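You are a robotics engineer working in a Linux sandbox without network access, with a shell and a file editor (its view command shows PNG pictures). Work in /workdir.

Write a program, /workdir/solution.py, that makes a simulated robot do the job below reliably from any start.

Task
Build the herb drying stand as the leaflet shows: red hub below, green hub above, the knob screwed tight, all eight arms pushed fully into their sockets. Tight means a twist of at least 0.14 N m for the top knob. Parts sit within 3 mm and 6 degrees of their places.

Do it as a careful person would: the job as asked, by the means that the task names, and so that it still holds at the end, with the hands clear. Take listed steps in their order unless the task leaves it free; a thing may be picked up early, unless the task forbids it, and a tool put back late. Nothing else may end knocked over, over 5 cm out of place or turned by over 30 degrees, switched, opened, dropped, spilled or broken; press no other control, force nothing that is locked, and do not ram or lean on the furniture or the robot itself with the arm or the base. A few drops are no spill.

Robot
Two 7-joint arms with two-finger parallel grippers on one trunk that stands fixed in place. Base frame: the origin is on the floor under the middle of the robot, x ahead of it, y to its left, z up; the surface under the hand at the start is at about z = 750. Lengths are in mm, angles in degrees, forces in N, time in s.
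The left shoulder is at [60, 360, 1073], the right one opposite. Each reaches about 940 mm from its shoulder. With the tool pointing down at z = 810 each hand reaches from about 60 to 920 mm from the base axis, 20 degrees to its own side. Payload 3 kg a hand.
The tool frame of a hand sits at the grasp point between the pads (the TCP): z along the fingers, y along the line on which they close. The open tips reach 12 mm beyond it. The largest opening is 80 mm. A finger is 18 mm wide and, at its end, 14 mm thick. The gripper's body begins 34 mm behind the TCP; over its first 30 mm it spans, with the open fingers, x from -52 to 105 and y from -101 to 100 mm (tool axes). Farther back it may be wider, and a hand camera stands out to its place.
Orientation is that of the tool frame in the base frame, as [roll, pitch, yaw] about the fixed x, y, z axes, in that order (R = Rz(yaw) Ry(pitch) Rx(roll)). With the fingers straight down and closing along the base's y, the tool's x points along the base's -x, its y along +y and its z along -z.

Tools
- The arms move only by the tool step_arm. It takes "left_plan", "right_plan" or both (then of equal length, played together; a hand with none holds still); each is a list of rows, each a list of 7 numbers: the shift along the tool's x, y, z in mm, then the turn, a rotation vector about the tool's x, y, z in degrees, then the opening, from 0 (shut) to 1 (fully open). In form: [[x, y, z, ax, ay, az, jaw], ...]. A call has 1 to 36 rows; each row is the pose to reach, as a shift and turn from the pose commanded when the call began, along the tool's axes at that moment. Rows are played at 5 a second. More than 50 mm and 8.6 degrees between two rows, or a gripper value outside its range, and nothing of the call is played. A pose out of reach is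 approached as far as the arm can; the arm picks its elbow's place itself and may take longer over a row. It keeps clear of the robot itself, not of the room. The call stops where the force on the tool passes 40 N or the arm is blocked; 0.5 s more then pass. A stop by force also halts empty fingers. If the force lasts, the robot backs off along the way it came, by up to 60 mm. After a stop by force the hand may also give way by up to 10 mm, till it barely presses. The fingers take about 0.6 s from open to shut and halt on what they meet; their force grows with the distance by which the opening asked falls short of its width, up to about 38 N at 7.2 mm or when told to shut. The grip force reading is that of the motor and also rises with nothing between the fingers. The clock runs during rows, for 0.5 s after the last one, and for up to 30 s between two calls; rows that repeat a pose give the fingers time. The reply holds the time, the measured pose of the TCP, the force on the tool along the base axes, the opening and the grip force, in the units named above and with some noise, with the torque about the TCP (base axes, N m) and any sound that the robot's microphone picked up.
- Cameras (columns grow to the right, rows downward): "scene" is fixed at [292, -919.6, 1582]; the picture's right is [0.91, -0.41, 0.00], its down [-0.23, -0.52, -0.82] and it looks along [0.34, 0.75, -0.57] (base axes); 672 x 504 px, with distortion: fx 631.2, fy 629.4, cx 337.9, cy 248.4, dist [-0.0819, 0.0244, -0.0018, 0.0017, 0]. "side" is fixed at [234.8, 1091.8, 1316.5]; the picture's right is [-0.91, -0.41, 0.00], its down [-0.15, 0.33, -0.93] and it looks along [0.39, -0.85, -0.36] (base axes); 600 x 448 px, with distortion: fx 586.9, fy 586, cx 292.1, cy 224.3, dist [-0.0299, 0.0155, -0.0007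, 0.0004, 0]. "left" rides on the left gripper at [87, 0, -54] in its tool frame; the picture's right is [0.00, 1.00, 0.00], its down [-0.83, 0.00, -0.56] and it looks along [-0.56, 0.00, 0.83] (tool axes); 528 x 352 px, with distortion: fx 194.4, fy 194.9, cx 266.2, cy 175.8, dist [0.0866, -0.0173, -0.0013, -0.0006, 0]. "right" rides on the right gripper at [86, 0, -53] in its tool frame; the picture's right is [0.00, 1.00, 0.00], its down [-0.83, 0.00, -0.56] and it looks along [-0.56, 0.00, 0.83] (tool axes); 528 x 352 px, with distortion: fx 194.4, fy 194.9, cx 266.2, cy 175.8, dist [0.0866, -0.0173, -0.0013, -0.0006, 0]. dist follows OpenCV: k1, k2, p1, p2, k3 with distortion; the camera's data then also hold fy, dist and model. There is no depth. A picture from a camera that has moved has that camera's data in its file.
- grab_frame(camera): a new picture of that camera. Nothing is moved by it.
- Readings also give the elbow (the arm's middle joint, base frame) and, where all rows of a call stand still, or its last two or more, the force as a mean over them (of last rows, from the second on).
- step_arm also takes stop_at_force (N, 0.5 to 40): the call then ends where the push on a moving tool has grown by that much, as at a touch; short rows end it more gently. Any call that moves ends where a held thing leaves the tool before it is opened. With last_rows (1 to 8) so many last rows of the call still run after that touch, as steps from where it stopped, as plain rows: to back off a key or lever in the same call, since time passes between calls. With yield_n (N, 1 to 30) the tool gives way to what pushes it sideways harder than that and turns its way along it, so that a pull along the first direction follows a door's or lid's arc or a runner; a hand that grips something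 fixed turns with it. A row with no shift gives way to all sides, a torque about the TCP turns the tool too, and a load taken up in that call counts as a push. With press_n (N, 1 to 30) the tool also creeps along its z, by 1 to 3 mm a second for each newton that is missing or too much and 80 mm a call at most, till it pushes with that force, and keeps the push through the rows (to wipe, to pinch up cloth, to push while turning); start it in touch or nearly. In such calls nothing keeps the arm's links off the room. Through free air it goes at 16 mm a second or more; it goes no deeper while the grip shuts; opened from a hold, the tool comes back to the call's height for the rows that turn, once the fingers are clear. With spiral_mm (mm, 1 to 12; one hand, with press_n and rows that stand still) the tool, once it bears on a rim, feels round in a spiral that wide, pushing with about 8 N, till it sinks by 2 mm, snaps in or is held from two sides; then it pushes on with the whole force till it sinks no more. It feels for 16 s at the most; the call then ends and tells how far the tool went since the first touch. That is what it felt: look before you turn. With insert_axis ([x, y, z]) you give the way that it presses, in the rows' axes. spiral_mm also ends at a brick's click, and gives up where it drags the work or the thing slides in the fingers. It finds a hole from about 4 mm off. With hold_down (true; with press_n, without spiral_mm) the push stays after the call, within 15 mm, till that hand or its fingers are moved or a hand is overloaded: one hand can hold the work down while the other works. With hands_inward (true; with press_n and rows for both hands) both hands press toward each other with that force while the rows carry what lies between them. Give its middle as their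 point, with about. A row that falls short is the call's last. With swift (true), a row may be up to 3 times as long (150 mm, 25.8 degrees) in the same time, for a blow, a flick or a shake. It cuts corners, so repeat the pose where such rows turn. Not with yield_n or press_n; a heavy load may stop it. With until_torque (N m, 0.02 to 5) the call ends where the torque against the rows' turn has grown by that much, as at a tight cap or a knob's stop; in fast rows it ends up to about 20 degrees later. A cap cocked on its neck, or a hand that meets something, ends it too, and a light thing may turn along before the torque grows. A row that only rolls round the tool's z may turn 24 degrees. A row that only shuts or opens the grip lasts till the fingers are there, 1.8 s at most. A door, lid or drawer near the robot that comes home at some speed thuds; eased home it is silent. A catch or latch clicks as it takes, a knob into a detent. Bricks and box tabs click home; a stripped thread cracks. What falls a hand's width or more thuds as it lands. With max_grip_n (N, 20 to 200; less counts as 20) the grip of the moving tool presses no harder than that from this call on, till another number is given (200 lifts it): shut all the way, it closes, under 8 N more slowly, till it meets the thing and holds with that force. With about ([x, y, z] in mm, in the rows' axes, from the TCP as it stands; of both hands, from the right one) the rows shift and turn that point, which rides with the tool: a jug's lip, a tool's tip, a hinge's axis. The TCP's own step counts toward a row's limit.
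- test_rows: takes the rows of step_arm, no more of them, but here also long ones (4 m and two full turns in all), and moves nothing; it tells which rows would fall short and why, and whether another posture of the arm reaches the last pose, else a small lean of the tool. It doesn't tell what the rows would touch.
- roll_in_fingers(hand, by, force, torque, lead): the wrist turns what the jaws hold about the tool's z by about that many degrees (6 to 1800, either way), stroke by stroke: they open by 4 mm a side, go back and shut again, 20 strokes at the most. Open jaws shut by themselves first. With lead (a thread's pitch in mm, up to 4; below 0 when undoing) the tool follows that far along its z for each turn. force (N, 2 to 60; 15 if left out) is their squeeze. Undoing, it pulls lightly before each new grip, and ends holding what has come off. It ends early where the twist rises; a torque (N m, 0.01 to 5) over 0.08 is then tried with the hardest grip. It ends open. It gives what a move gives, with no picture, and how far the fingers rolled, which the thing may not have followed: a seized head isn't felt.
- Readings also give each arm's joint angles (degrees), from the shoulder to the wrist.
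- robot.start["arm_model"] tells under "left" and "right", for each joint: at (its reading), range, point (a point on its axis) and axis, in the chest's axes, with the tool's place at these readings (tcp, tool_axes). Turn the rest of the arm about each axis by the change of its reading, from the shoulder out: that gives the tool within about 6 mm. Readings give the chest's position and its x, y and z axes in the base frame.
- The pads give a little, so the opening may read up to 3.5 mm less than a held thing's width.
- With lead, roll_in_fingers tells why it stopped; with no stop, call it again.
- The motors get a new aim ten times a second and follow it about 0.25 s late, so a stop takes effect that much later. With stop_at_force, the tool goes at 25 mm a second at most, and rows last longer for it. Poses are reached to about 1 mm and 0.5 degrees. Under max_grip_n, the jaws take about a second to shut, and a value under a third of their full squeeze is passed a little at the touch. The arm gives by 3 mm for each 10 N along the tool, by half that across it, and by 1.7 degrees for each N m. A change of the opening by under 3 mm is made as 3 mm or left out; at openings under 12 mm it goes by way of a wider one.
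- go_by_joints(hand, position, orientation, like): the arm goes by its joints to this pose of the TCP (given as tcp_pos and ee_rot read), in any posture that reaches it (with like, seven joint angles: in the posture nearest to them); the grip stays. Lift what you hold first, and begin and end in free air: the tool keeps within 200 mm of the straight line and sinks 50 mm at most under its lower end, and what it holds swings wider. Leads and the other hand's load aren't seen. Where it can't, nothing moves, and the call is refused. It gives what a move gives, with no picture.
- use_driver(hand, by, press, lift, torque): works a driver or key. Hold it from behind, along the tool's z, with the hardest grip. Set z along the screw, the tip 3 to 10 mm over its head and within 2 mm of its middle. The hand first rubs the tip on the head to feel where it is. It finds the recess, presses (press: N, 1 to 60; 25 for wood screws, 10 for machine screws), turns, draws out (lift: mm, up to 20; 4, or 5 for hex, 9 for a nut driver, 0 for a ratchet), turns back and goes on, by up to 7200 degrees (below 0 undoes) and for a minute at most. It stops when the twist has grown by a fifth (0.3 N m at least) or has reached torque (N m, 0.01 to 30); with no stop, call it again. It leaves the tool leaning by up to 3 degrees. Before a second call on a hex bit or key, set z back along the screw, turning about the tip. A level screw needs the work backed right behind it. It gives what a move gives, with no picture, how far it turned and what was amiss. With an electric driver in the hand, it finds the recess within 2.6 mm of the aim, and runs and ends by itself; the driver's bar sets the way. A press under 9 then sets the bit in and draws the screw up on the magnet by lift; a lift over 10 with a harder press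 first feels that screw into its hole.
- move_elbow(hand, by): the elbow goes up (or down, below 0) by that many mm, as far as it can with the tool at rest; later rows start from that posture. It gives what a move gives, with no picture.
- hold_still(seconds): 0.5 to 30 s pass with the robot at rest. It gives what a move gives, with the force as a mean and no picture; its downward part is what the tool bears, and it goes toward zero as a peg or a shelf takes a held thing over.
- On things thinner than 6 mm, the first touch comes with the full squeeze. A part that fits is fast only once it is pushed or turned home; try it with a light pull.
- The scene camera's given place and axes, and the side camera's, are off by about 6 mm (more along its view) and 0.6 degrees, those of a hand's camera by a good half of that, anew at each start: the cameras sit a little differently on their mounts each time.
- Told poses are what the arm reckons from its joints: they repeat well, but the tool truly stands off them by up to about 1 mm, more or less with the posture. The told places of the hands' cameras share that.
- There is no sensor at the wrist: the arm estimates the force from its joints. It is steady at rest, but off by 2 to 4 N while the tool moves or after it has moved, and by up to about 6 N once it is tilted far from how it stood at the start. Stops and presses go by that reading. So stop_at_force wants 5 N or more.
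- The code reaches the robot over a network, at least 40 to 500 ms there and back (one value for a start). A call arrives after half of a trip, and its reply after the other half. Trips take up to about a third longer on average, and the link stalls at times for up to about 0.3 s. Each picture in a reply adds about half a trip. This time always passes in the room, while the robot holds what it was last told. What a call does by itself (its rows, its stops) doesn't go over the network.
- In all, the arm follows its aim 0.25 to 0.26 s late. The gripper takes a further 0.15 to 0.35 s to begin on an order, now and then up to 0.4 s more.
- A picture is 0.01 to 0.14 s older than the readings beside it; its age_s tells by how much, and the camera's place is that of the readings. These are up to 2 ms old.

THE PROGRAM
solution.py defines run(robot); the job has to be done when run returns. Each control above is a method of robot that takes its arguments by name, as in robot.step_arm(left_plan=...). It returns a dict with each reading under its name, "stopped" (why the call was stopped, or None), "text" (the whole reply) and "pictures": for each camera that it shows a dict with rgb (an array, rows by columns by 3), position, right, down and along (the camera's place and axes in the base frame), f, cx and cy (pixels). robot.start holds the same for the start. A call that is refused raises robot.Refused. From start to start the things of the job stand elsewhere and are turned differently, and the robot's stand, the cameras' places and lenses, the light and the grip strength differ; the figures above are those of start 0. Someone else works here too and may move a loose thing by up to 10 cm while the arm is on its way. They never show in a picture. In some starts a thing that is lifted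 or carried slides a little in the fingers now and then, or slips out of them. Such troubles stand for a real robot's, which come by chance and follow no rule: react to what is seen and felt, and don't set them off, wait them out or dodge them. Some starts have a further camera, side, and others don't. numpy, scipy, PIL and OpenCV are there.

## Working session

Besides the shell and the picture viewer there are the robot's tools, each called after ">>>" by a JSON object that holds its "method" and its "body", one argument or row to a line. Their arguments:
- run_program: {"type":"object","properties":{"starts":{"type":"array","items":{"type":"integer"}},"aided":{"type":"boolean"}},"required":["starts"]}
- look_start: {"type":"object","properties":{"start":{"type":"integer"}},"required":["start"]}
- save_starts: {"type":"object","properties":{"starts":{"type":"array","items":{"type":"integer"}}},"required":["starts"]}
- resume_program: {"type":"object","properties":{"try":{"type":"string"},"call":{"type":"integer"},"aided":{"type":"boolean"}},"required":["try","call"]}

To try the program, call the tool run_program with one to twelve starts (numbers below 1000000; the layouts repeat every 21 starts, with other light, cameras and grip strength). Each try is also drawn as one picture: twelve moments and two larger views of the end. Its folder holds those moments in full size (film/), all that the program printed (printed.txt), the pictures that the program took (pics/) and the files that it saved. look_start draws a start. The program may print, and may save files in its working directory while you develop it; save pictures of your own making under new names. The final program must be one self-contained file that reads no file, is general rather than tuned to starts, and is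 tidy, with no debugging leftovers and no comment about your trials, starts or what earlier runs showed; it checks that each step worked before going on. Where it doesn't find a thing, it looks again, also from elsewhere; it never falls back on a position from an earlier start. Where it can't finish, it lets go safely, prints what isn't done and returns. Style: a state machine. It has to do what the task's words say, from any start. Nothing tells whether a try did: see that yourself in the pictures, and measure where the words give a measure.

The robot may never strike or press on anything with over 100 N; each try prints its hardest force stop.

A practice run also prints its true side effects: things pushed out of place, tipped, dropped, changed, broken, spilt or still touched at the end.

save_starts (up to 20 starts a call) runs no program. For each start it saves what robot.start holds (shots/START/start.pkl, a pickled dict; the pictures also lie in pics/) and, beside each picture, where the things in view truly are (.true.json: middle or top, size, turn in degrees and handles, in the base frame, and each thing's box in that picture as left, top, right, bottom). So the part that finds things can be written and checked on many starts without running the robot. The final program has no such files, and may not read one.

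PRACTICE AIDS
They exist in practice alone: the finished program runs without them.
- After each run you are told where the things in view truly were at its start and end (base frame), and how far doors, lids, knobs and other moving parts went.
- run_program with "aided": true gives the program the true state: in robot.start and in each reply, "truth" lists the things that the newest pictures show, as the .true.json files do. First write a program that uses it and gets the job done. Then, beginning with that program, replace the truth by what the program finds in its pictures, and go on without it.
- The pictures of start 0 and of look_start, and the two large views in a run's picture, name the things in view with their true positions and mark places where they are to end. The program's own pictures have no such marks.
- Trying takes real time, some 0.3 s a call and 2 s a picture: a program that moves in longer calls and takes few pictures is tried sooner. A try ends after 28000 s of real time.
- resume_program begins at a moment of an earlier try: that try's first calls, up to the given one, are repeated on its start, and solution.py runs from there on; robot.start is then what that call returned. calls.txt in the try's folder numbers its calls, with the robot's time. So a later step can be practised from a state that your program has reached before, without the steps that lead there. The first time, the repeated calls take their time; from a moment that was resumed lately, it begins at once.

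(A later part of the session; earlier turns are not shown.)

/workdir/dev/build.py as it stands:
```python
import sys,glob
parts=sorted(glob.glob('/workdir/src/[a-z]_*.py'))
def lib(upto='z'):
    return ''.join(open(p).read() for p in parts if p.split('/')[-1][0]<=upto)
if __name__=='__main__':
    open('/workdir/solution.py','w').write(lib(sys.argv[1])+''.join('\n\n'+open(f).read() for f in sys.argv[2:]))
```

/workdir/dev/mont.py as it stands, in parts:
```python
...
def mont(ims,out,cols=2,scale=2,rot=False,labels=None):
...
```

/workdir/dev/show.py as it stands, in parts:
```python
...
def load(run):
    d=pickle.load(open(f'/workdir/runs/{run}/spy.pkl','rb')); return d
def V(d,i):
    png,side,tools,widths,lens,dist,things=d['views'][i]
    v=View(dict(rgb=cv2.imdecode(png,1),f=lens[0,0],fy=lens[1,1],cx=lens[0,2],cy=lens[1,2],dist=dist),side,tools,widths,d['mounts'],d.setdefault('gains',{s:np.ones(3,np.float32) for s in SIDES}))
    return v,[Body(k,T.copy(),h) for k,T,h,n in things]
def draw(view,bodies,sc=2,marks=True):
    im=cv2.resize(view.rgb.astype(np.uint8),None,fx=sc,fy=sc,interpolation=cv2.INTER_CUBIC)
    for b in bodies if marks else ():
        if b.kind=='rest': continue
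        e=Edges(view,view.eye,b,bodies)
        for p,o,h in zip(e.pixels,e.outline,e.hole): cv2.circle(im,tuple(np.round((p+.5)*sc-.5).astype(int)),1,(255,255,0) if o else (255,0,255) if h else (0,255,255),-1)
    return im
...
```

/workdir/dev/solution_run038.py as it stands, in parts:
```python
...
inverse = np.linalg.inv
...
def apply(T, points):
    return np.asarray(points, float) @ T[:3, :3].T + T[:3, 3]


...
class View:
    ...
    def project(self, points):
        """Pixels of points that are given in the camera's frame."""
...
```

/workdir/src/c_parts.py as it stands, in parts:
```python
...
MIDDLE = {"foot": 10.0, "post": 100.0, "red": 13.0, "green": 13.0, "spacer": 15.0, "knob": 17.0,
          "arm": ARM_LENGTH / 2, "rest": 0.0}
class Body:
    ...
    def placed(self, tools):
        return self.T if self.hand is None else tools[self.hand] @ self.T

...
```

```bash
cd /workdir; cat dev/t43.py; cat dev/spy.py; cat src/d_vision.py
```

```text
from off import *
import time
job,d=restore('041_start427',-1)
truth=np.array([920,122,764.])
for i in map(int,sys.argv[1:]):
    v,things=V(d,i); things=[b for b in things if b.kind!='knob']
    p=apply(inverse(v.eye),truth); px=v.project(p[None])[0]
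    if not v.within(px[None],5)[0]: print(i,'out'); continue
    t=time.time()
    sp=spot(v,job.board,'knob',things,3)
    print(i,'dist',round(np.linalg.norm(p)),px.round(),[(round(s,2),apply(o[0],17*Z).round(),len(o)) for s,o in sp])
    print('    ',[(round(s,2),b.middle.round(),b.T[:3,2].round(1)) for s,b in recognise(v,job.board,'knob',things,2)],round(time.time()-t,1))
import pickle,time,os
np.set_printoptions(precision=2,suppress=True,linewidth=220)
class Spy:
    views=[]; t0=time.time(); job=None; calls=0; n=0; f=open('log.txt','w')
def log(*a): print(f'[{time.time()-Spy.t0:4.0f}|{Spy.reply["time_s"]:6.1f}|c{Spy.calls}|v{len(Spy.views)-1}]',*a,file=Spy.f,flush=True)
def wrap_(cls,name,after):
    f=getattr(cls,name)
    def g(self,*a,**k):
        r=f(self,*a,**k); after(self,r,*a,**k); return r
    setattr(cls,name,g)
def snap(job): return [(b.kind,b.T.copy(),b.hand,next((n for n,x in job.stand.items() if x is b),None)) for b in job.things]
def keep(self,v,side):
    Spy.views.append([cv2.imencode('.png',v.rgb.astype(np.uint8))[1],v.side,v.tools,dict(self.widths),v.lens,v.dist,snap(Spy.job)]); v.index=len(Spy.views)-1
wrap_(Rig,'look',keep)
wrap_(Rig,'read',lambda s,r,reply:setattr(Spy,'reply',reply))
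def idx(views): return [getattr(v,'index',-1) for v in views]
def stamp(views):
    for v in views:
        if hasattr(v,'index'): Spy.views[v.index][6]=snap(Spy.job)
_measure=measure; _fit=fit
def measure(views,free,*a,**k):
    Spy.n+=1; r=_measure(views,free,*a,**k); Spy.n-=1
    if free.bodies[0] in Spy.job.things: log('  measure',free.bodies[0].kind,idx(views),f'{r:.2f}',free.tally[:,0].astype(int),free.step); stamp(views)
    return r
def fit(views,free,*a,**k):
    r=_fit(views,free,*a,**k)
    if not Spy.n and len(free)==2 and a[-1]==(5,3,2,2): log('  fit',idx(views),*[f'{f.bodies[0].kind} {[round(float(f.match([i])),2) for i in range(len(views))]} {f.tally[:,0].astype(int)} {f.step}' for f in free]); stamp(views)
    return r
_plan=make_plan
def make_plan(bench,body,*a,**k):
    p=_plan(bench,body,*a,**k)
    if p is None: log('  plan',body.kind,body.middle,'NONE')
    else:
        G=p.grasp.T; log('  plan',body.kind,body.middle,f'{p.side} c{p.cost:.1f} w{p.grasp.width} lean{angle(-G[:3,2],Z):.0f} z{G[2,3]:.0f} tilt{angle(-(p.T@G)[:3,2],Z):.0f}/{angle(-(p.goal.T@G)[:3,2],Z):.0f} gc{p.goal.cost:.1f}')
    return p
_vant=vantages
def vantages(rig,space,side,points,*a):
    t=time.time(); r=_vant(rig,space,side,points,*a)
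    if r:
        e=(r[0][0]@rig.mounts[side])[:3,3]-points.mean(0); log(f'  vantage {side} n{len(r)} far{np.linalg.norm(e):.0f} rise{90-angle(e,Z):.0f} head{heading(e):.0f} lean{angle(-r[0][0][:3,2],Z):.0f} {time.time()-t:.1f}s')
    return r
wrap_(Handler,'seen_in_joint',lambda s,r,name,*a:log('  in joint',name,round(r[0],2),round(s.height_over_seat(name,r[1]),1)))
wrap_(Bench,'locate',lambda s,r,*a:log('  located',r[0].kind,r[0].middle,r[0].T[:3,2]))
wrap_(Handler,'gauge',lambda s,r,*a:log('  gauge doubt',round(r[1],3)))
wrap_(Handler,'seen_height',lambda s,r,name:log('  height',round(r,1),'told',round(s.height_over_seat(name,s.held),1),'F',Spy.reply[s.held.hand+'_force']))
wrap_(Bench,'calibrate',lambda s,r,side,*a:log('mount',side,between(s.rig.told_mounts[side],s.rig.mounts[side])))
wrap_(Bench,'take_stock',lambda s,r,*a:log('stock',[(t.kind,*t.middle.round().astype(int).tolist()) for t in s.things if t.kind!='rest']))
wrap_(Handler,'take',lambda s,r,*a:log('  took',s.rig.widths[s.held.hand],Spy.reply[s.held.hand+'_grip_force']))
wrap_(Job,'see_board',lambda s,r:log('board',r,s.board.T[:3,3],s.board.half,s.rig.gains))
def state_(name):
    f=getattr(Job,name)
    def g(self):
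        log('==',name,self.next_part); Spy.states.append((Spy.calls,name,keepjob(self)))
        try: return f(self)
        except (ValueError,LookupError):
            import traceback; log('BUG',traceback.format_exc()); builtins.print('BUG',traceback.format_exc()[-400:]); raise
    setattr(Job,name,g)
def keepjob(j):
    d={k:v for k,v in j.__dict__.items() if k not in ('rig','board','things','stand','held','grasp','far_views','unseated','survey','setbacks')}
    return pickle.dumps(dict(plain=d,things=snap(j),board=(j.board.T,j.board.half),gains={s:g.copy() for s,g in j.rig.gains.items()},mounts=dict(j.rig.mounts),told=j.rig.told_mounts,openings=dict(j.rig.openings),grasp=j.grasp and tuple(j.grasp),tools=j.rig.tools,joints=j.rig.joints,widths=j.rig.widths))
Spy.states=[]
for n in ('survey','learn_cameras','place_foot','gather','fetch','put_in','tighten','inspect','recover','draw_out','lay_down','give_up'):
    if hasattr(Job,n): state_(n)
import builtins
def print(*a,**k):
    if 'file' not in k: log('PRINT',*a)
    builtins.print(*a,**k)
class Count:
    def __init__(s,robot): s._r=robot; s.start=robot.start; s.Refused=robot.Refused
    def __getattr__(s,n):
        f=getattr(s._r,n)
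        def g(**k):
            if Spy.job and Spy.reply['time_s']>STOP_TIME: raise Halt
            Spy.calls+=1; r=f(**k)
            if n!='grab_frame':
                if r['stopped']: log('  STOP',n,r['stopped'],[np.array(r[x+'_force']) for x in SIDES])
                ex=[l for l in r['text'].split('\n') if l and not l.startswith(('left_','right_','time_s','chest','stopped')) and 'joints allow' not in l]
                if ex: log('  TEXT',n,ex)
            return r
        return g
RESUME=[('025_start13',257)]
STOP_TROUBLES=9; STOP_TIME=4000
class Halt(Exception): pass
_recover=Job.recover
def recover_(self):
    Spy.troubles=getattr(Spy,'troubles',0)+1
    if Spy.troubles>=STOP_TROUBLES: 
        Spy.states.append((Spy.calls,'recover',keepjob(self)))
        for s in SIDES: self.rig.look(s)
        raise Halt
    return _recover(self)
Job.recover=recover_
def run(robot):
    robot=Count(robot); resumed=robot.start['time_s']>1
    if resumed:
        opts=[]
        for run_,call in RESUME:
            c,name,j=[s for s in pickle.load(open(f'/workdir/runs/{run_}/spy.pkl','rb'))['states'] if s[0]==call][0]; j=pickle.loads(j)
            opts.append((sum(np.linalg.norm(j['tools'][s][:3,3]-robot.start[s+'_tcp_pos']) for s in SIDES),c,name,j))
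        _,c,name,j=min(opts,key=first)
        robot.start=dict(robot.start); robot.start['pictures']={s:robot._r.grab_frame(camera=s)['pictures'][s] for s in SIDES}; Spy.calls=c+2
    job=Spy.job=Job(robot)
    if resumed:
        job.__dict__.update(j['plain']); job.board=Board(*j['board']); job.rig.mounts.update(j['mounts']); job.rig.gains.update(j.get('gains',{})); job.rig.told_mounts=j['told']; job.rig.openings=j['openings']; job.grasp=j['grasp'] and Grasp(*j['grasp'])
        for kind,T,hand,n in j['things']:
            b=Body(kind,T,hand); job.things.append(b)
            if n: job.stand[n]=b
        job.survey=lambda:name
        for h in HUBS:
            if h in job.stand and not any('arm' in n for n in job.stand): job.admit(h,job.stand[h])
    try: job.run()
    except (Trouble,Halt): pass
    except Exception:
        import traceback; log(traceback.format_exc()); print('CRASH',traceback.format_exc()[-600:])
    finally: pickle.dump(dict(views=Spy.views,gains=job.rig.gains,mounts=job.rig.mounts,told=job.rig.told_mounts,states=Spy.states),open('spy.pkl','wb'))


# ----------------------------------------------------------------------------
# Vision: colours, and poses from edges
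# ----------------------------------------------------------------------------

def ramp(value, none, full):
    return np.clip((value - none) / (full - none), 0, 1)


def likeness(rgb, colour):
    """How much each pixel looks like a material, from 0 to 1."""
    r, g, b = np.moveaxis(np.maximum(rgb, 0) + 6.0, -1, 0)
    warm, cool, top = np.log(r / g), np.log(b / g), np.maximum(np.maximum(r, g), b)
    if colour == "red":
        return ramp(warm, 0.42, 0.7) * ramp(warm + cool, -0.15, 0.15)
    if colour == "green":
        return ramp(warm, -0.1, -0.25) * ramp(cool, -0.12, -0.3)
    if colour == "wood":
        return ramp(warm - cool, 0.15, 0.4) * ramp(warm, 0.0, 0.1) * ramp(warm, 0.8, 0.6) * ramp(top, 45, 80)
    if colour == "brass":
        return ramp(cool, -0.35, -0.7) * ramp(warm, -0.05, 0.08) * ramp(warm, 0.7, 0.5)
    if colour == "brown":
        matt = ramp(warm, 0.18, 0.35) * ramp(cool, -0.15, -0.35) * ramp(top, 190, 140)
        return np.maximum(matt, 0.4 * ramp(warm, -0.02, 0.1) * ramp(top, 240, 205)) * ramp(warm, 1.0, 0.8)
    if colour == "iron":
        grey = ramp(warm - cool, -0.12, 0.08) * ramp(warm - cool, 0.75, 0.5) * ramp(top, 210, 160)
        return np.maximum(grey, 0.6 * ramp(top, 70, 40))
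    if colour == "dull":   # the mat under any colour cast
        return ramp(warm - cool, 0.4, 0.25) * ramp(cool, -0.28, -0.18) * ramp(top, 35, 60) * ramp(top, 245, 225)
    if colour == "rubber":
        return ramp(top, 140, 90)
    return ramp(warm - cool, 0.16, 0.02) * ramp(cool, -0.2, -0.1) * ramp(top, 35, 60)   # the blue mat


def camera_pose(picture):
    return frame(picture["position"], picture["along"], picture["right"])


def behind(eye, points, bodies, tools, grow):
    """Which points (base frame) one of the bodies, grown by some mm, hides from eye."""
    rays, reach = unit(points - eye), np.linalg.norm(points - eye, axis=1)
    found = np.zeros(len(points), bool)
    for body in bodies:
        back = inverse(body.placed(tools))
        found |= body.shape.hit(apply(back, eye), rays @ back[:3, :3].T, reach - 2.5 * grow, grow)
    return found


def hand_bodies(widths, side):
    """Both hands as things that may block the view of one hand's camera."""
    return [Body("hand", HERE, s, gripper_shape(width, s != side)) for s, width in widths.items()]


class View:
    """One picture of a hand's camera, with where both hands stood. Mounts and colour gains may be amended later."""

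    def __init__(self, picture, side, tools, widths, mounts, gains):
        self.side, self.tools, self.mounts, self.gains = side, tools, mounts, gains
        self.rgb = np.asarray(picture["rgb"], np.float32)
        self.lens = np.array([[picture["f"], 0, picture["cx"]],
                              [0, picture.get("fy", picture["f"]), picture["cy"]], [0, 0, 1.0]])
        self.dist = np.asarray(picture.get("dist", np.zeros(5)), float)
        self.hands = hand_bodies(widths, side)

    @property
    def eye(self):
        return self.tools[self.side] @ self.mounts[self.side]

    def project(self, points):
        """Pixels of points that are given in the camera's frame."""
        x, y = np.clip(points[:, :2] / np.maximum(points[:, 2:], 1.0), -1.9, 1.9).T
        k1, k2, p1, p2, k3 = self.dist
        r2 = np.minimum(x * x + y * y, 3.6)
        gain = 1 + r2 * (k1 + r2 * (k2 + r2 * k3))
        bent = np.column_stack([x * gain + 2 * p1 * x * y + p2 * (r2 + 2 * x * x),
                                y * gain + 2 * p2 * x * y + p1 * (r2 + 2 * y * y)])
        return bent * np.diag(self.lens)[:2] + self.lens[:2, 2]

    def within(self, pixels, margin=5):
        return np.all((pixels > margin) & (pixels < np.array(self.rgb.shape[1::-1]) - 1 - margin), axis=-1)

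    def sample(self, pixels):
        u, v = np.moveaxis(pixels.astype(np.float32), -1, 0)
        return cv2.remap(self.rgb, u, v, cv2.INTER_CUBIC, borderMode=cv2.BORDER_REPLICATE) * self.gains[self.side]

    def hidden(self, points, bodies):
        return behind(self.eye[:3, 3], points, bodies + self.hands, self.tools, 1.0)


class Edges:
    """The edges that a body should show in a view, and what the picture has near them."""

    def __init__(self, view, eye, body, others):
        self.view, self.shape = view, body.shape
        placed = body.placed(view.tools)
        T = inverse(eye) @ placed
        origin = inverse(T)[:3, 3]
        rows, keep = body.shape.edges(origin)
        seen = apply(T, rows[:, :3])
        keep &= (seen[:, 2] > 15) & view.within(view.project(seen))
        rows = rows[keep]
        reach = np.linalg.norm(rows[:, :3] - origin, axis=1)
        rays = unit(rows[:, :3] - origin)
        keep = ~body.shape.hit(origin, rays, reach - 0.5, -0.15)
        keep[keep] = ~view.hidden(apply(placed, rows[keep, :3]), [b for b in others if b is not body])
        keep &= np.linalg.norm(np.cross(rays, rows[:, 3:6]), axis=1) > 0.15
        rows, rays = rows[keep], rays[keep]

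        across = unit(np.cross(rays, rows[:, 3:6]))
        one, two = (body.shape.hit(origin, unit(rays + s * across * 1.5 / view.lens[0, 0]), 1e4) for s in (1, -1))
        across[np.where(rows[:, 9] == HOLE, np.sum(across * rows[:, 6:9], 1) < 0, one & ~two)] *= -1
        keep = rows[:, 9] != SMOOTH
        keep[~keep] = ~body.shape.hit(origin, unit(rays + across * 0.3 / view.lens[0, 0])[~keep], 1e4)
        rows, across = rows[keep], across[keep]
        self.hole = rows[:, 9] == HOLE
        self.outline = (one != two)[keep] & ~self.hole

        self.points = apply(T, rows[:, :3])
        self.pixels = view.project(self.points)
        along = view.project(apply(T, rows[:, :3] + 0.1 * rows[:, 3:6])) - self.pixels
        self.normals = unit(along[:, ::-1] * (1, -1))
        outward = view.project(apply(T, rows[:, :3] + 0.1 * across)) - self.pixels
        self.normals *= np.where(np.sum(outward * self.normals, 1) < 0, -1, 1)[:, None]

    def search(self, span):
        """For each point the offset (px) of the best edge within span along its normal, and its weight."""
        steps = np.arange(-span - 3, span + 3.01, 0.5)
        line = self.pixels[:, None] + steps[:, None] * self.normals[:, None]
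        along = (self.normals[:, ::-1] * (1, -1))[:, None]
        profile = sum(self.view.sample(line + k * along) for k in (-1, 0, 1)) / 3
        n = len(steps) - 10

        def at(values, k):
            return values[:, 5 + k:5 + k + n]

        change = (at(profile, 2) - at(profile, -2)) / 2 + at(profile, 1) - at(profile, -1)
        strength = np.linalg.norm(change, axis=2)
        like = likeness(profile, self.shape.colour)
        inner, outer = (at(like, -3) + at(like, -5)) / 2, (at(like, 3) + at(like, 5)) / 2
        fits = 0.1 + 0.4 * np.maximum(inner, outer)
        fits = np.where(self.outline[:, None], (0.05 + inner) * (1 - 0.75 * outer), fits)
        fits = np.where(self.hole[:, None], (change.sum(2) < 0) * (0.3 + 0.7 * inner), fits)
        worth = fits * ramp(strength, 6, 40)
        peak = np.zeros_like(strength, bool)
        peak[:, 1:-1] = (strength[:, 1:-1] >= strength[:, :-2]) & (strength[:, 1:-1] > strength[:, 2:])
        offsets = steps[5:-5]
        best = np.argmax(peak * worth * strength ** 0.3 * np.exp(-(offsets / span) ** 2), 1).clip(1, n - 2)
        row = np.arange(len(best))
        a, b, c = (strength[row, best + k] for k in (-1, 0, 1))
        fine = 0.25 * np.clip((a - c) / np.minimum(a - 2 * b + c, -1e-6), -1, 1)
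        return offsets[best] + fine, (peak * worth)[row, best]

    def slopes(self, T):
        """How the points move along their normals (px) as a frame at T (camera's frame) shifts and turns."""
        gradient = np.column_stack([np.sum((self.view.project(self.points + 0.05 * d) - self.pixels) * self.normals, 1)
                                    for d in (X, Y, Z)]) / 0.05 @ T[:3, :3]
        return np.hstack([gradient, np.radians(np.cross(apply(inverse(T), self.points), gradient))])


class Free:
    """Bodies whose common pose is to be measured, and how far it may be off along and about the axes of pivot.

    Riders move with them, but their edges are not looked at."""

    def __init__(self, bodies, spread, pivot=None, riders=()):
        self.bodies, self.riders, self.spread = bodies, list(riders), np.asarray(spread, float)
        self.pivot = bodies[0].T @ shift(z=MIDDLE[bodies[0].kind]) if pivot is None else pivot
        self.rests = [inverse(self.pivot) @ body.T for body in bodies + self.riders]
        self.step = np.zeros(6)
        self.tally = np.zeros((1, 2))   # for each view, how many edge points were expected and how many found

    def place(self, step):
        self.step = step
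        for body, rest in zip(self.bodies + self.riders, self.rests):
            body.T = self.pivot @ nudge(step) @ rest

    @property
    def in_view(self):
        return self.tally[:, 0].sum() >= 30

    def match(self, views=slice(None)):
        """The share of the expected edges that were found."""
        expected, found = self.tally[views].sum(0)
        return found / max(expected, 20)

    def lever(self, point, tools):
        """How a point (base frame) that rides with the bodies moves with their step."""
        T = self.bodies[0].placed(tools) @ inverse(self.rests[0])
        return T[:3, :3] @ np.hstack([np.eye(3), np.radians(np.cross(np.eye(3), apply(inverse(T), point))).T])


# How far a camera's pose and the outlines (px) may be off: in any view, and in that of a hand on what it holds.
VIEW_SPREAD = np.array([0.75, 0.75, 0.75, 0.1, 0.1, 0.1, 0.15])
OWN_SPREAD = np.array([0.3, 0.3, 0.3, 0.08, 0.08, 0.08, 0.15])
MOUNT_SPREAD = np.array([4.0, 4.0, 5.0, 0.4, 0.4, 0.4])


def fit(views, free, others=(), spans=(6, 4, 3, 2, 2), told_mount=None):
    """Moves the free bodies until their edges lie on those of the views; gives the covariance of their steps.

    With told_mount, the mount of the views' camera is measured too."""
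    moving = [body for f in free for body in f.bodies]
    others = moving + [body for body in others if body not in moving]
    lead = 6 * len(free) + 6
    cameras = [OWN_SPREAD if any(body.hand == view.side for body in moving) else VIEW_SPREAD for view in views]
    spread = np.concatenate([f.spread for f in free] + [MOUNT_SPREAD] + cameras)
    drift = np.zeros((len(views), 7))
    mounts, side = views[0].mounts, views[0].side
    for span in spans:
        off = np.zeros(6) if told_mount is None else between(told_mount, mounts[side])
        H = np.diag(spread ** -2.0)
        pull = -np.concatenate([f.step for f in free] + [off, drift.ravel()]) / spread ** 2
        for i, f in enumerate(free):
            f.tally = np.zeros((len(views), 2))
            for (v, view), (body, rest) in product(enumerate(views), zip(f.bodies, f.rests)):
                eye = view.eye @ nudge(drift[v, :6])
                edges = Edges(view, eye, body, others)
                if len(edges.points) < 4:
                    continue
                offset, weight = edges.search(span + 1.5 * body.shape.roughness)
                miss = offset - drift[v, 6] * edges.outline
                J = np.zeros((len(miss), len(spread)))
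                J[:, 6 * i:6 * i + 6] = edges.slopes(inverse(eye) @ body.placed(view.tools) @ inverse(rest))
                camera = -edges.slopes(HERE)
                J[:, lead - 6:lead] = camera * (told_mount is not None)
                J[:, lead + 7 * v:lead + 7 * v + 7] = np.column_stack([camera, edges.outline])
                plain = edges.outline | edges.hole
                slack = 1 + body.shape.roughness * view.lens[0, 0] / edges.points[:, 2]
                found = ramp(weight, 0.02, 0.25) * ramp(np.abs(miss) / slack, 1.6, 0.8)
                f.tally[v] += plain.sum(), found[plain].sum()
                weight = weight / (1 + (miss / slack / (0.3 * span)) ** 2) ** 1.5 / (0.7 * slack) ** 2
                H += J.T @ (J * weight[:, None])
                pull += J.T @ (weight * miss)
        variances = np.linalg.inv(H)
        step = variances @ pull
        drift += step[lead:].reshape(-1, 7)
        if told_mount is not None:
            mounts[side] = mounts[side] @ nudge(step[lead - 6:lead])
        for i, f in enumerate(free):
            f.place(f.step + step[6 * i:6 * i + 6])
    return variances


def measure(views, free, others=(), tries=6, enough=0.85, hints=()):
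    """Fits from the believed pose, then from the hinted steps and others near it as long as the match is poor.

    Gives the best match."""
    guesses = np.random.default_rng(tries).normal(size=(tries - 1, 6)) * free.spread * 0.7
    best = None
    for step in (free.step, *hints, *(free.step + guesses)):
        free.place(step)
        fit(views, [free], others)
        if best is None or free.match() > best[0] + 0.01:
            best = free.match(), free.step, free.tally
        if best[0] > enough:
            break
    free.place(best[1])
    free.tally = best[2]
    return best[0]
```

```bash
cd /workdir; cat > dev/crop.py <<'E'
from show import *
def crop(d,i,kind='knob',r=45,sc=5,marks=True,things=None):
    v,th=V(d,i); th=things or th
    b=[b for b in th if b.kind==kind]
    if not b: return np.zeros((2*r*sc,2*r*sc,3),np.uint8)
    p=apply(inverse(v.eye)@b[0].placed(v.tools),MIDDLE[kind]*Z); px=v.project(p[None])[0].round().astype(int)
    im=draw(v,th,sc,marks); im=np.pad(im,((r*sc,r*sc),(r*sc,r*sc),(0,0)))
    px=np.clip(px,0,(527,351))
    return im[px[1]*sc:(px[1]+2*r)*sc,px[0]*sc:(px[0]+2*r)*sc]
if __name__=='__main__':
    d=load(sys.argv[1]); ids=[int(a) for a in sys.argv[2:]]
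    mont([crop(d,i,marks=False,sc=4) for i in ids]+[crop(d,i,sc=4) for i in ids],'/tmp/a.png',len(ids),1,labels=ids*2)
E
cd dev; OMP_NUM_THREADS=1 python3 crop.py 043_start401 27 28 90 91 92
```

```text
(no output)
```

View /tmp/a.png

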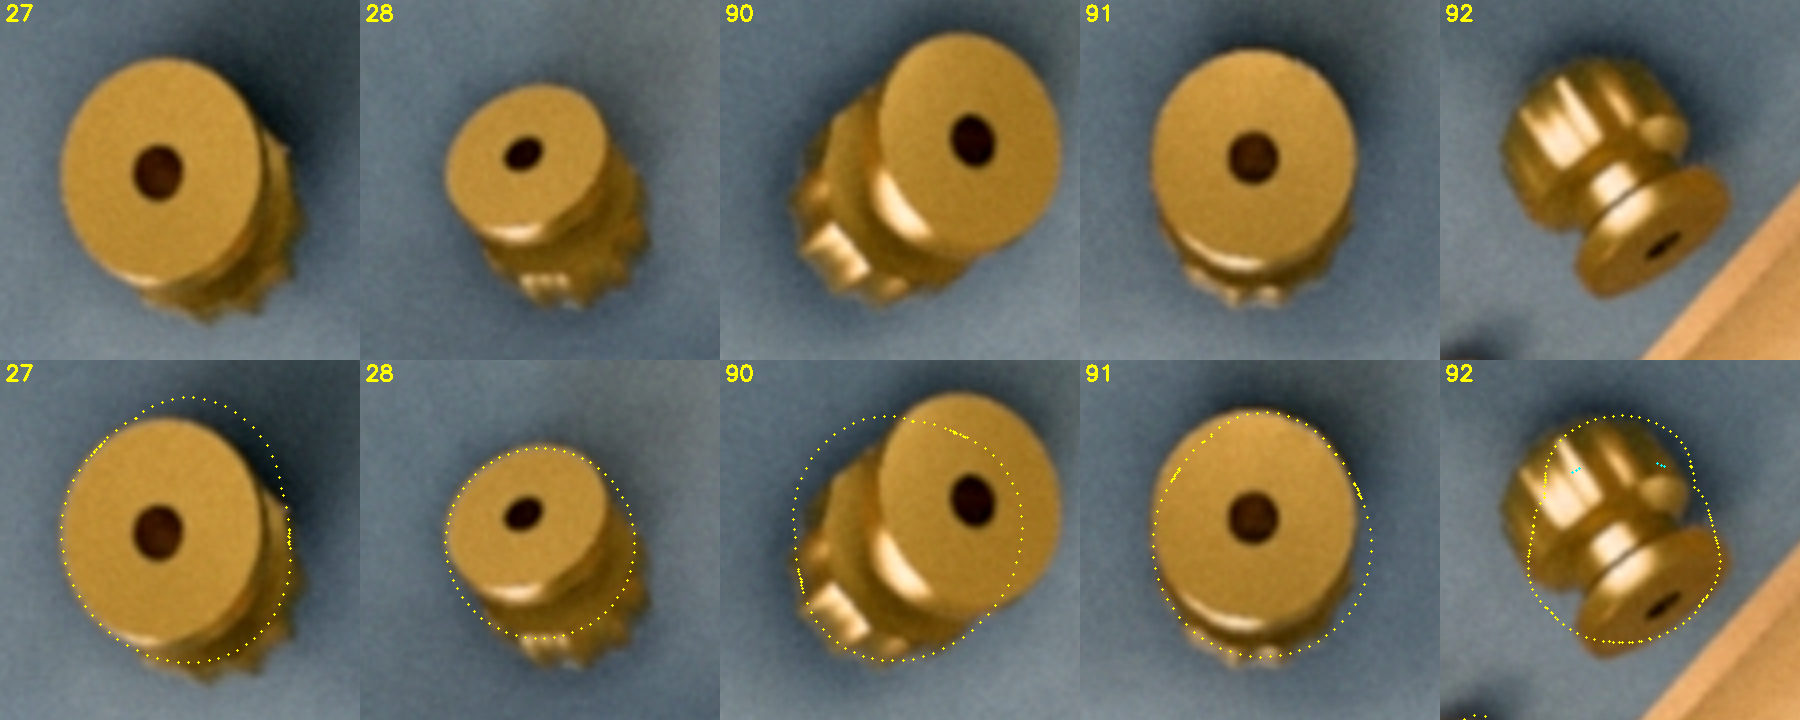

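```bash
cd /workdir; for s in 400 402 403; do echo == $s; grep -E "TEST|located knob|PRINT|plan knob" runs/043_start$s/log.txt | cut -c1-200; done; sed -n '/c505/,$p' runs/043_start401/log.txt | grep -E "TEST|located knob|PRINT|plan knob" | cut -c1-200
```

```text
== 400
[ 728| 200.4|c68|v18]   plan knob [ 826.52 -144.8   776.58] right c0.6 w27.9 lean15 z18 tilt15/15 gc0.2
[1020| 266.9|c86|v21] TEST tipped
[1096| 302.4|c104|v24] TEST moved loosely False
[1108| 310.4|c108|v25]   located knob [ 825.82 -145.3   775.74] [-0. -0.  1.]
[1226| 310.4|c108|v25]   plan knob [ 825.82 -145.3   775.74] right c4.3 w27.9 lean0 z18 tilt0/60 gc1.2
[1259| 367.9|c123|v27] TEST tipped
[1317| 387.4|c131|v30]   located knob [ 750.21 -443.4   776.08] [0.   0.01 1.  ]
[1317| 387.4|c131|v30]   plan knob [ 750.21 -443.4   776.08] NONE
[1317| 387.4|c131|v30]   plan knob [ 750.21 -443.4   776.08] NONE
[1317| 387.4|c131|v30] PRINT fetch: the knob lies where no hand can take it
[1416| 474.8|c180|v50] PRINT post: in place
[1479| 533.1|c217|v64] PRINT red: in place
[1564| 599.3|c257|v79] PRINT spacer: in place
[1690| 665.0|c295|v94] PRINT green: in place
[1777| 688.2|c303|v96]   located knob [ 750.74 -449.21  773.23] [-0.1  -0.99 -0.  ]
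[1780| 688.2|c303|v96]   plan knob [ 750.74 -449.21  773.23] right c6.0 w27.9 lean51 z23 tilt39/51 gc0.2
[1880| 755.9|c326|v99] PRINT put_in: the knob could not be put in as it was held
[1977| 793.5|c340|v103]   located knob [ 636.84 -429.72  773.1 ] [ 0.85 -0.53  0.  ]
[1981| 793.5|c340|v103]   plan knob [ 636.84 -429.72  773.1 ] right c5.9 w27.9 lean51 z23 tilt39/51 gc0.2
[2141| 858.3|c373|v117] PRINT knob: in place
== 402
[ 851| 223.4|c67|v18] TEST tipped
[ 932| 263.8|c85|v21] TEST moved loosely False
[ 942| 269.6|c89|v22]   located knob [ 666.69 -152.55  776.03] [-0. -0.  1.]
[1089| 269.6|c89|v22]   plan knob [ 666.69 -152.55  776.03] right c1.3 w27.9 lean15 z18 tilt15/45 gc0.7
[1123| 326.5|c103|v24] TEST tipped
[1237| 358.5|c113|v28]   located knob [ 703.31 -199.02  776.03] [-0. -0.  1.]
[1237| 358.5|c113|v28]   plan knob [ 703.31 -199.02  776.03] NONE
[1237| 358.5|c113|v28]   plan knob [ 703.31 -199.02  776.03] NONE
[1237| 358.5|c113|v28] PRINT fetch: the knob lies where no hand can take it
[1379| 449.7|c158|v46] PRINT post: in place
[1452| 517.2|c197|v61] PRINT red: in place
[1534| 589.0|c238|v76] PRINT spacer: in place
[1632| 662.8|c283|v91] PRINT green: in place
[1693| 688.9|c293|v93]   located knob [ 702.88 -199.1   776.23] [ 0. -0.  1.]
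[1707| 688.9|c293|v93]   plan knob [ 702.88 -199.1   776.23] right c0.3 w27.9 lean0 z18 tilt0/0 gc0.2
[1990| 807.1|c346|v116] PRINT put_in: the knob does not go in
[2176| 884.5|c382|v129] PRINT put_in: the knob has shifted in the fingers
[2432| 985.9|c424|v146] PRINT put_in: the knob has shifted in the fingers
[2630|1065.8|c452|v152]   located knob [630.48 -18.88 773.1 ] [0.87 0.49 0.  ]
[2633|1065.8|c452|v152]   plan knob [630.48 -18.88 773.1 ] NONE
[2703|1065.8|c452|v152]   plan knob [630.48 -18.88 773.1 ] right c9.5 w27.9 lean114 z15 tilt24/24 gc3.3
[2770|1125.4|c466|v154] PRINT fetch: the knob had to be moved first
[2934|1231.6|c505|v163]   located knob [628.04 -16.97 775.89] [ 0. -0.  1.]
[2937|1231.6|c505|v163]   plan knob [628.04 -16.97 775.89] right c0.3 w27.9 lean0 z18 tilt0/0 gc0.2
[2945|1248.6|c512|v164] PRINT fetch: the fingers shut to 35 mm on the knob
[3089|1387.1|c560|v175]   located knob [626.59 -17.46 776.26] [-0. -0.  1.]
[3093|1387.1|c560|v175]   plan knob [626.59 -17.46 776.26] right c2.2 w27.9 lean0 z18 tilt0/0 gc0.2
[3103|1410.7|c568|v176] PRINT fetch: the fingers shut to 34 mm on the knob
== 403
[ 926| 271.7|c85|v21] TEST tipped
[1016| 311.7|c102|v24] TEST moved loosely True
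[1027| 317.2|c106|v25]   located knob [ 731.8  -150.06  775.81] [ 0. -0.  1.]
[1139| 317.2|c106|v25]   plan knob [ 731.8  -150.06  775.81] right c1.3 w27.9 lean15 z18 tilt15/45 gc0.7
[1173| 371.4|c122|v27] TEST tipped
[1257| 394.3|c131|v30]   located knob [ 819.69 -177.07  776.18] [ 0. -0.  1.]
[1257| 394.3|c131|v30]   plan knob [ 819.69 -177.07  776.18] NONE
[1257| 394.3|c131|v30]   plan knob [ 819.69 -177.07  776.18] NONE
[1257| 394.3|c131|v30] PRINT fetch: the knob lies where no hand can take it
[1384| 480.8|c177|v48] PRINT post: in place
[1448| 538.0|c213|v62] PRINT red: in place
[1522| 602.2|c251|v77] PRINT spacer: in place
[1628| 673.8|c292|v93] PRINT green: in place
[1720| 703.5|c302|v96]   located knob [ 816.2  -180.13  772.83] [-1.   -0.04  0.  ]
[1725| 703.5|c302|v96]   plan knob [ 816.2  -180.13  772.83] NONE
[1897| 703.5|c302|v96]   plan knob [ 816.2  -180.13  772.83] right c10.6 w34.0 lean90 z17 tilt24/24 gc3.3
[1916| 743.3|c309|v97] PRINT fetch: the fingers shut to 29 mm on the knob
[2131| 805.1|c328|v103]   located knob [ 817.86 -174.64  772.9 ] [-0.07 -1.    0.  ]
[2133| 805.1|c328|v103]   plan knob [ 817.86 -174.64  772.9 ] right c8.8 w27.9 lean45 z24 tilt45/45 gc0.2
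[2291| 877.9|c352|v111] PRINT put_in: the knob has shifted in the fingers
[2498| 961.2|c385|v124] PRINT put_in: the knob is not seen in its place
[2771|1078.6|c422|v133]   located knob [ 617.71 -184.64  773.03] [0.51 0.86 0.  ]
[2775|1078.6|c422|v133]   plan knob [ 617.71 -184.64  773.03] NONE
[2811|1078.6|c422|v133]   plan knob [ 617.71 -184.64  773.03] right c9.5 w27.9 lean66 z19 tilt24/24 gc3.3
[2854|1124.8|c437|v135] PRINT fetch: the knob had to be moved first
[2901|1156.4|c450|v139]   located knob [ 633.42 -149.45  772.97] [-0.51  0.86  0.  ]
[2905|1156.4|c450|v139]   plan knob [ 633.42 -149.45  772.97] right c6.1 w27.9 lean51 z23 tilt39/51 gc0.2
[2993|1231.9|c501|v156] PRINT knob: in place
[2879|1240.6|c505|v162] PRINT put_in: the knob does not go in
[2970|1302.1|c534|v171] PRINT put_in: the knob has shifted in the fingers
```

```bash
cd /workdir/dev; cat > t51.py <<'E'
from crop import *
items=[('043_start400',(30,96,97,103,104)),('043_start402',(28,93,94,152,153,163,164,175,176)),('043_start403',(30,96,97,103,104,133,134,139,140))]
ims=[];lab=[]
for run,ids in items:
    d=load(run)
    for i in ids: ims.append(crop(d,i,marks=False,sc=3)); lab.append(f'{run[-3:]} {i}')
mont(ims,'/tmp/a.png',6,1,labels=lab)
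E
OMP_NUM_THREADS=1 python3 t51.py
```

```text
(no output)
```

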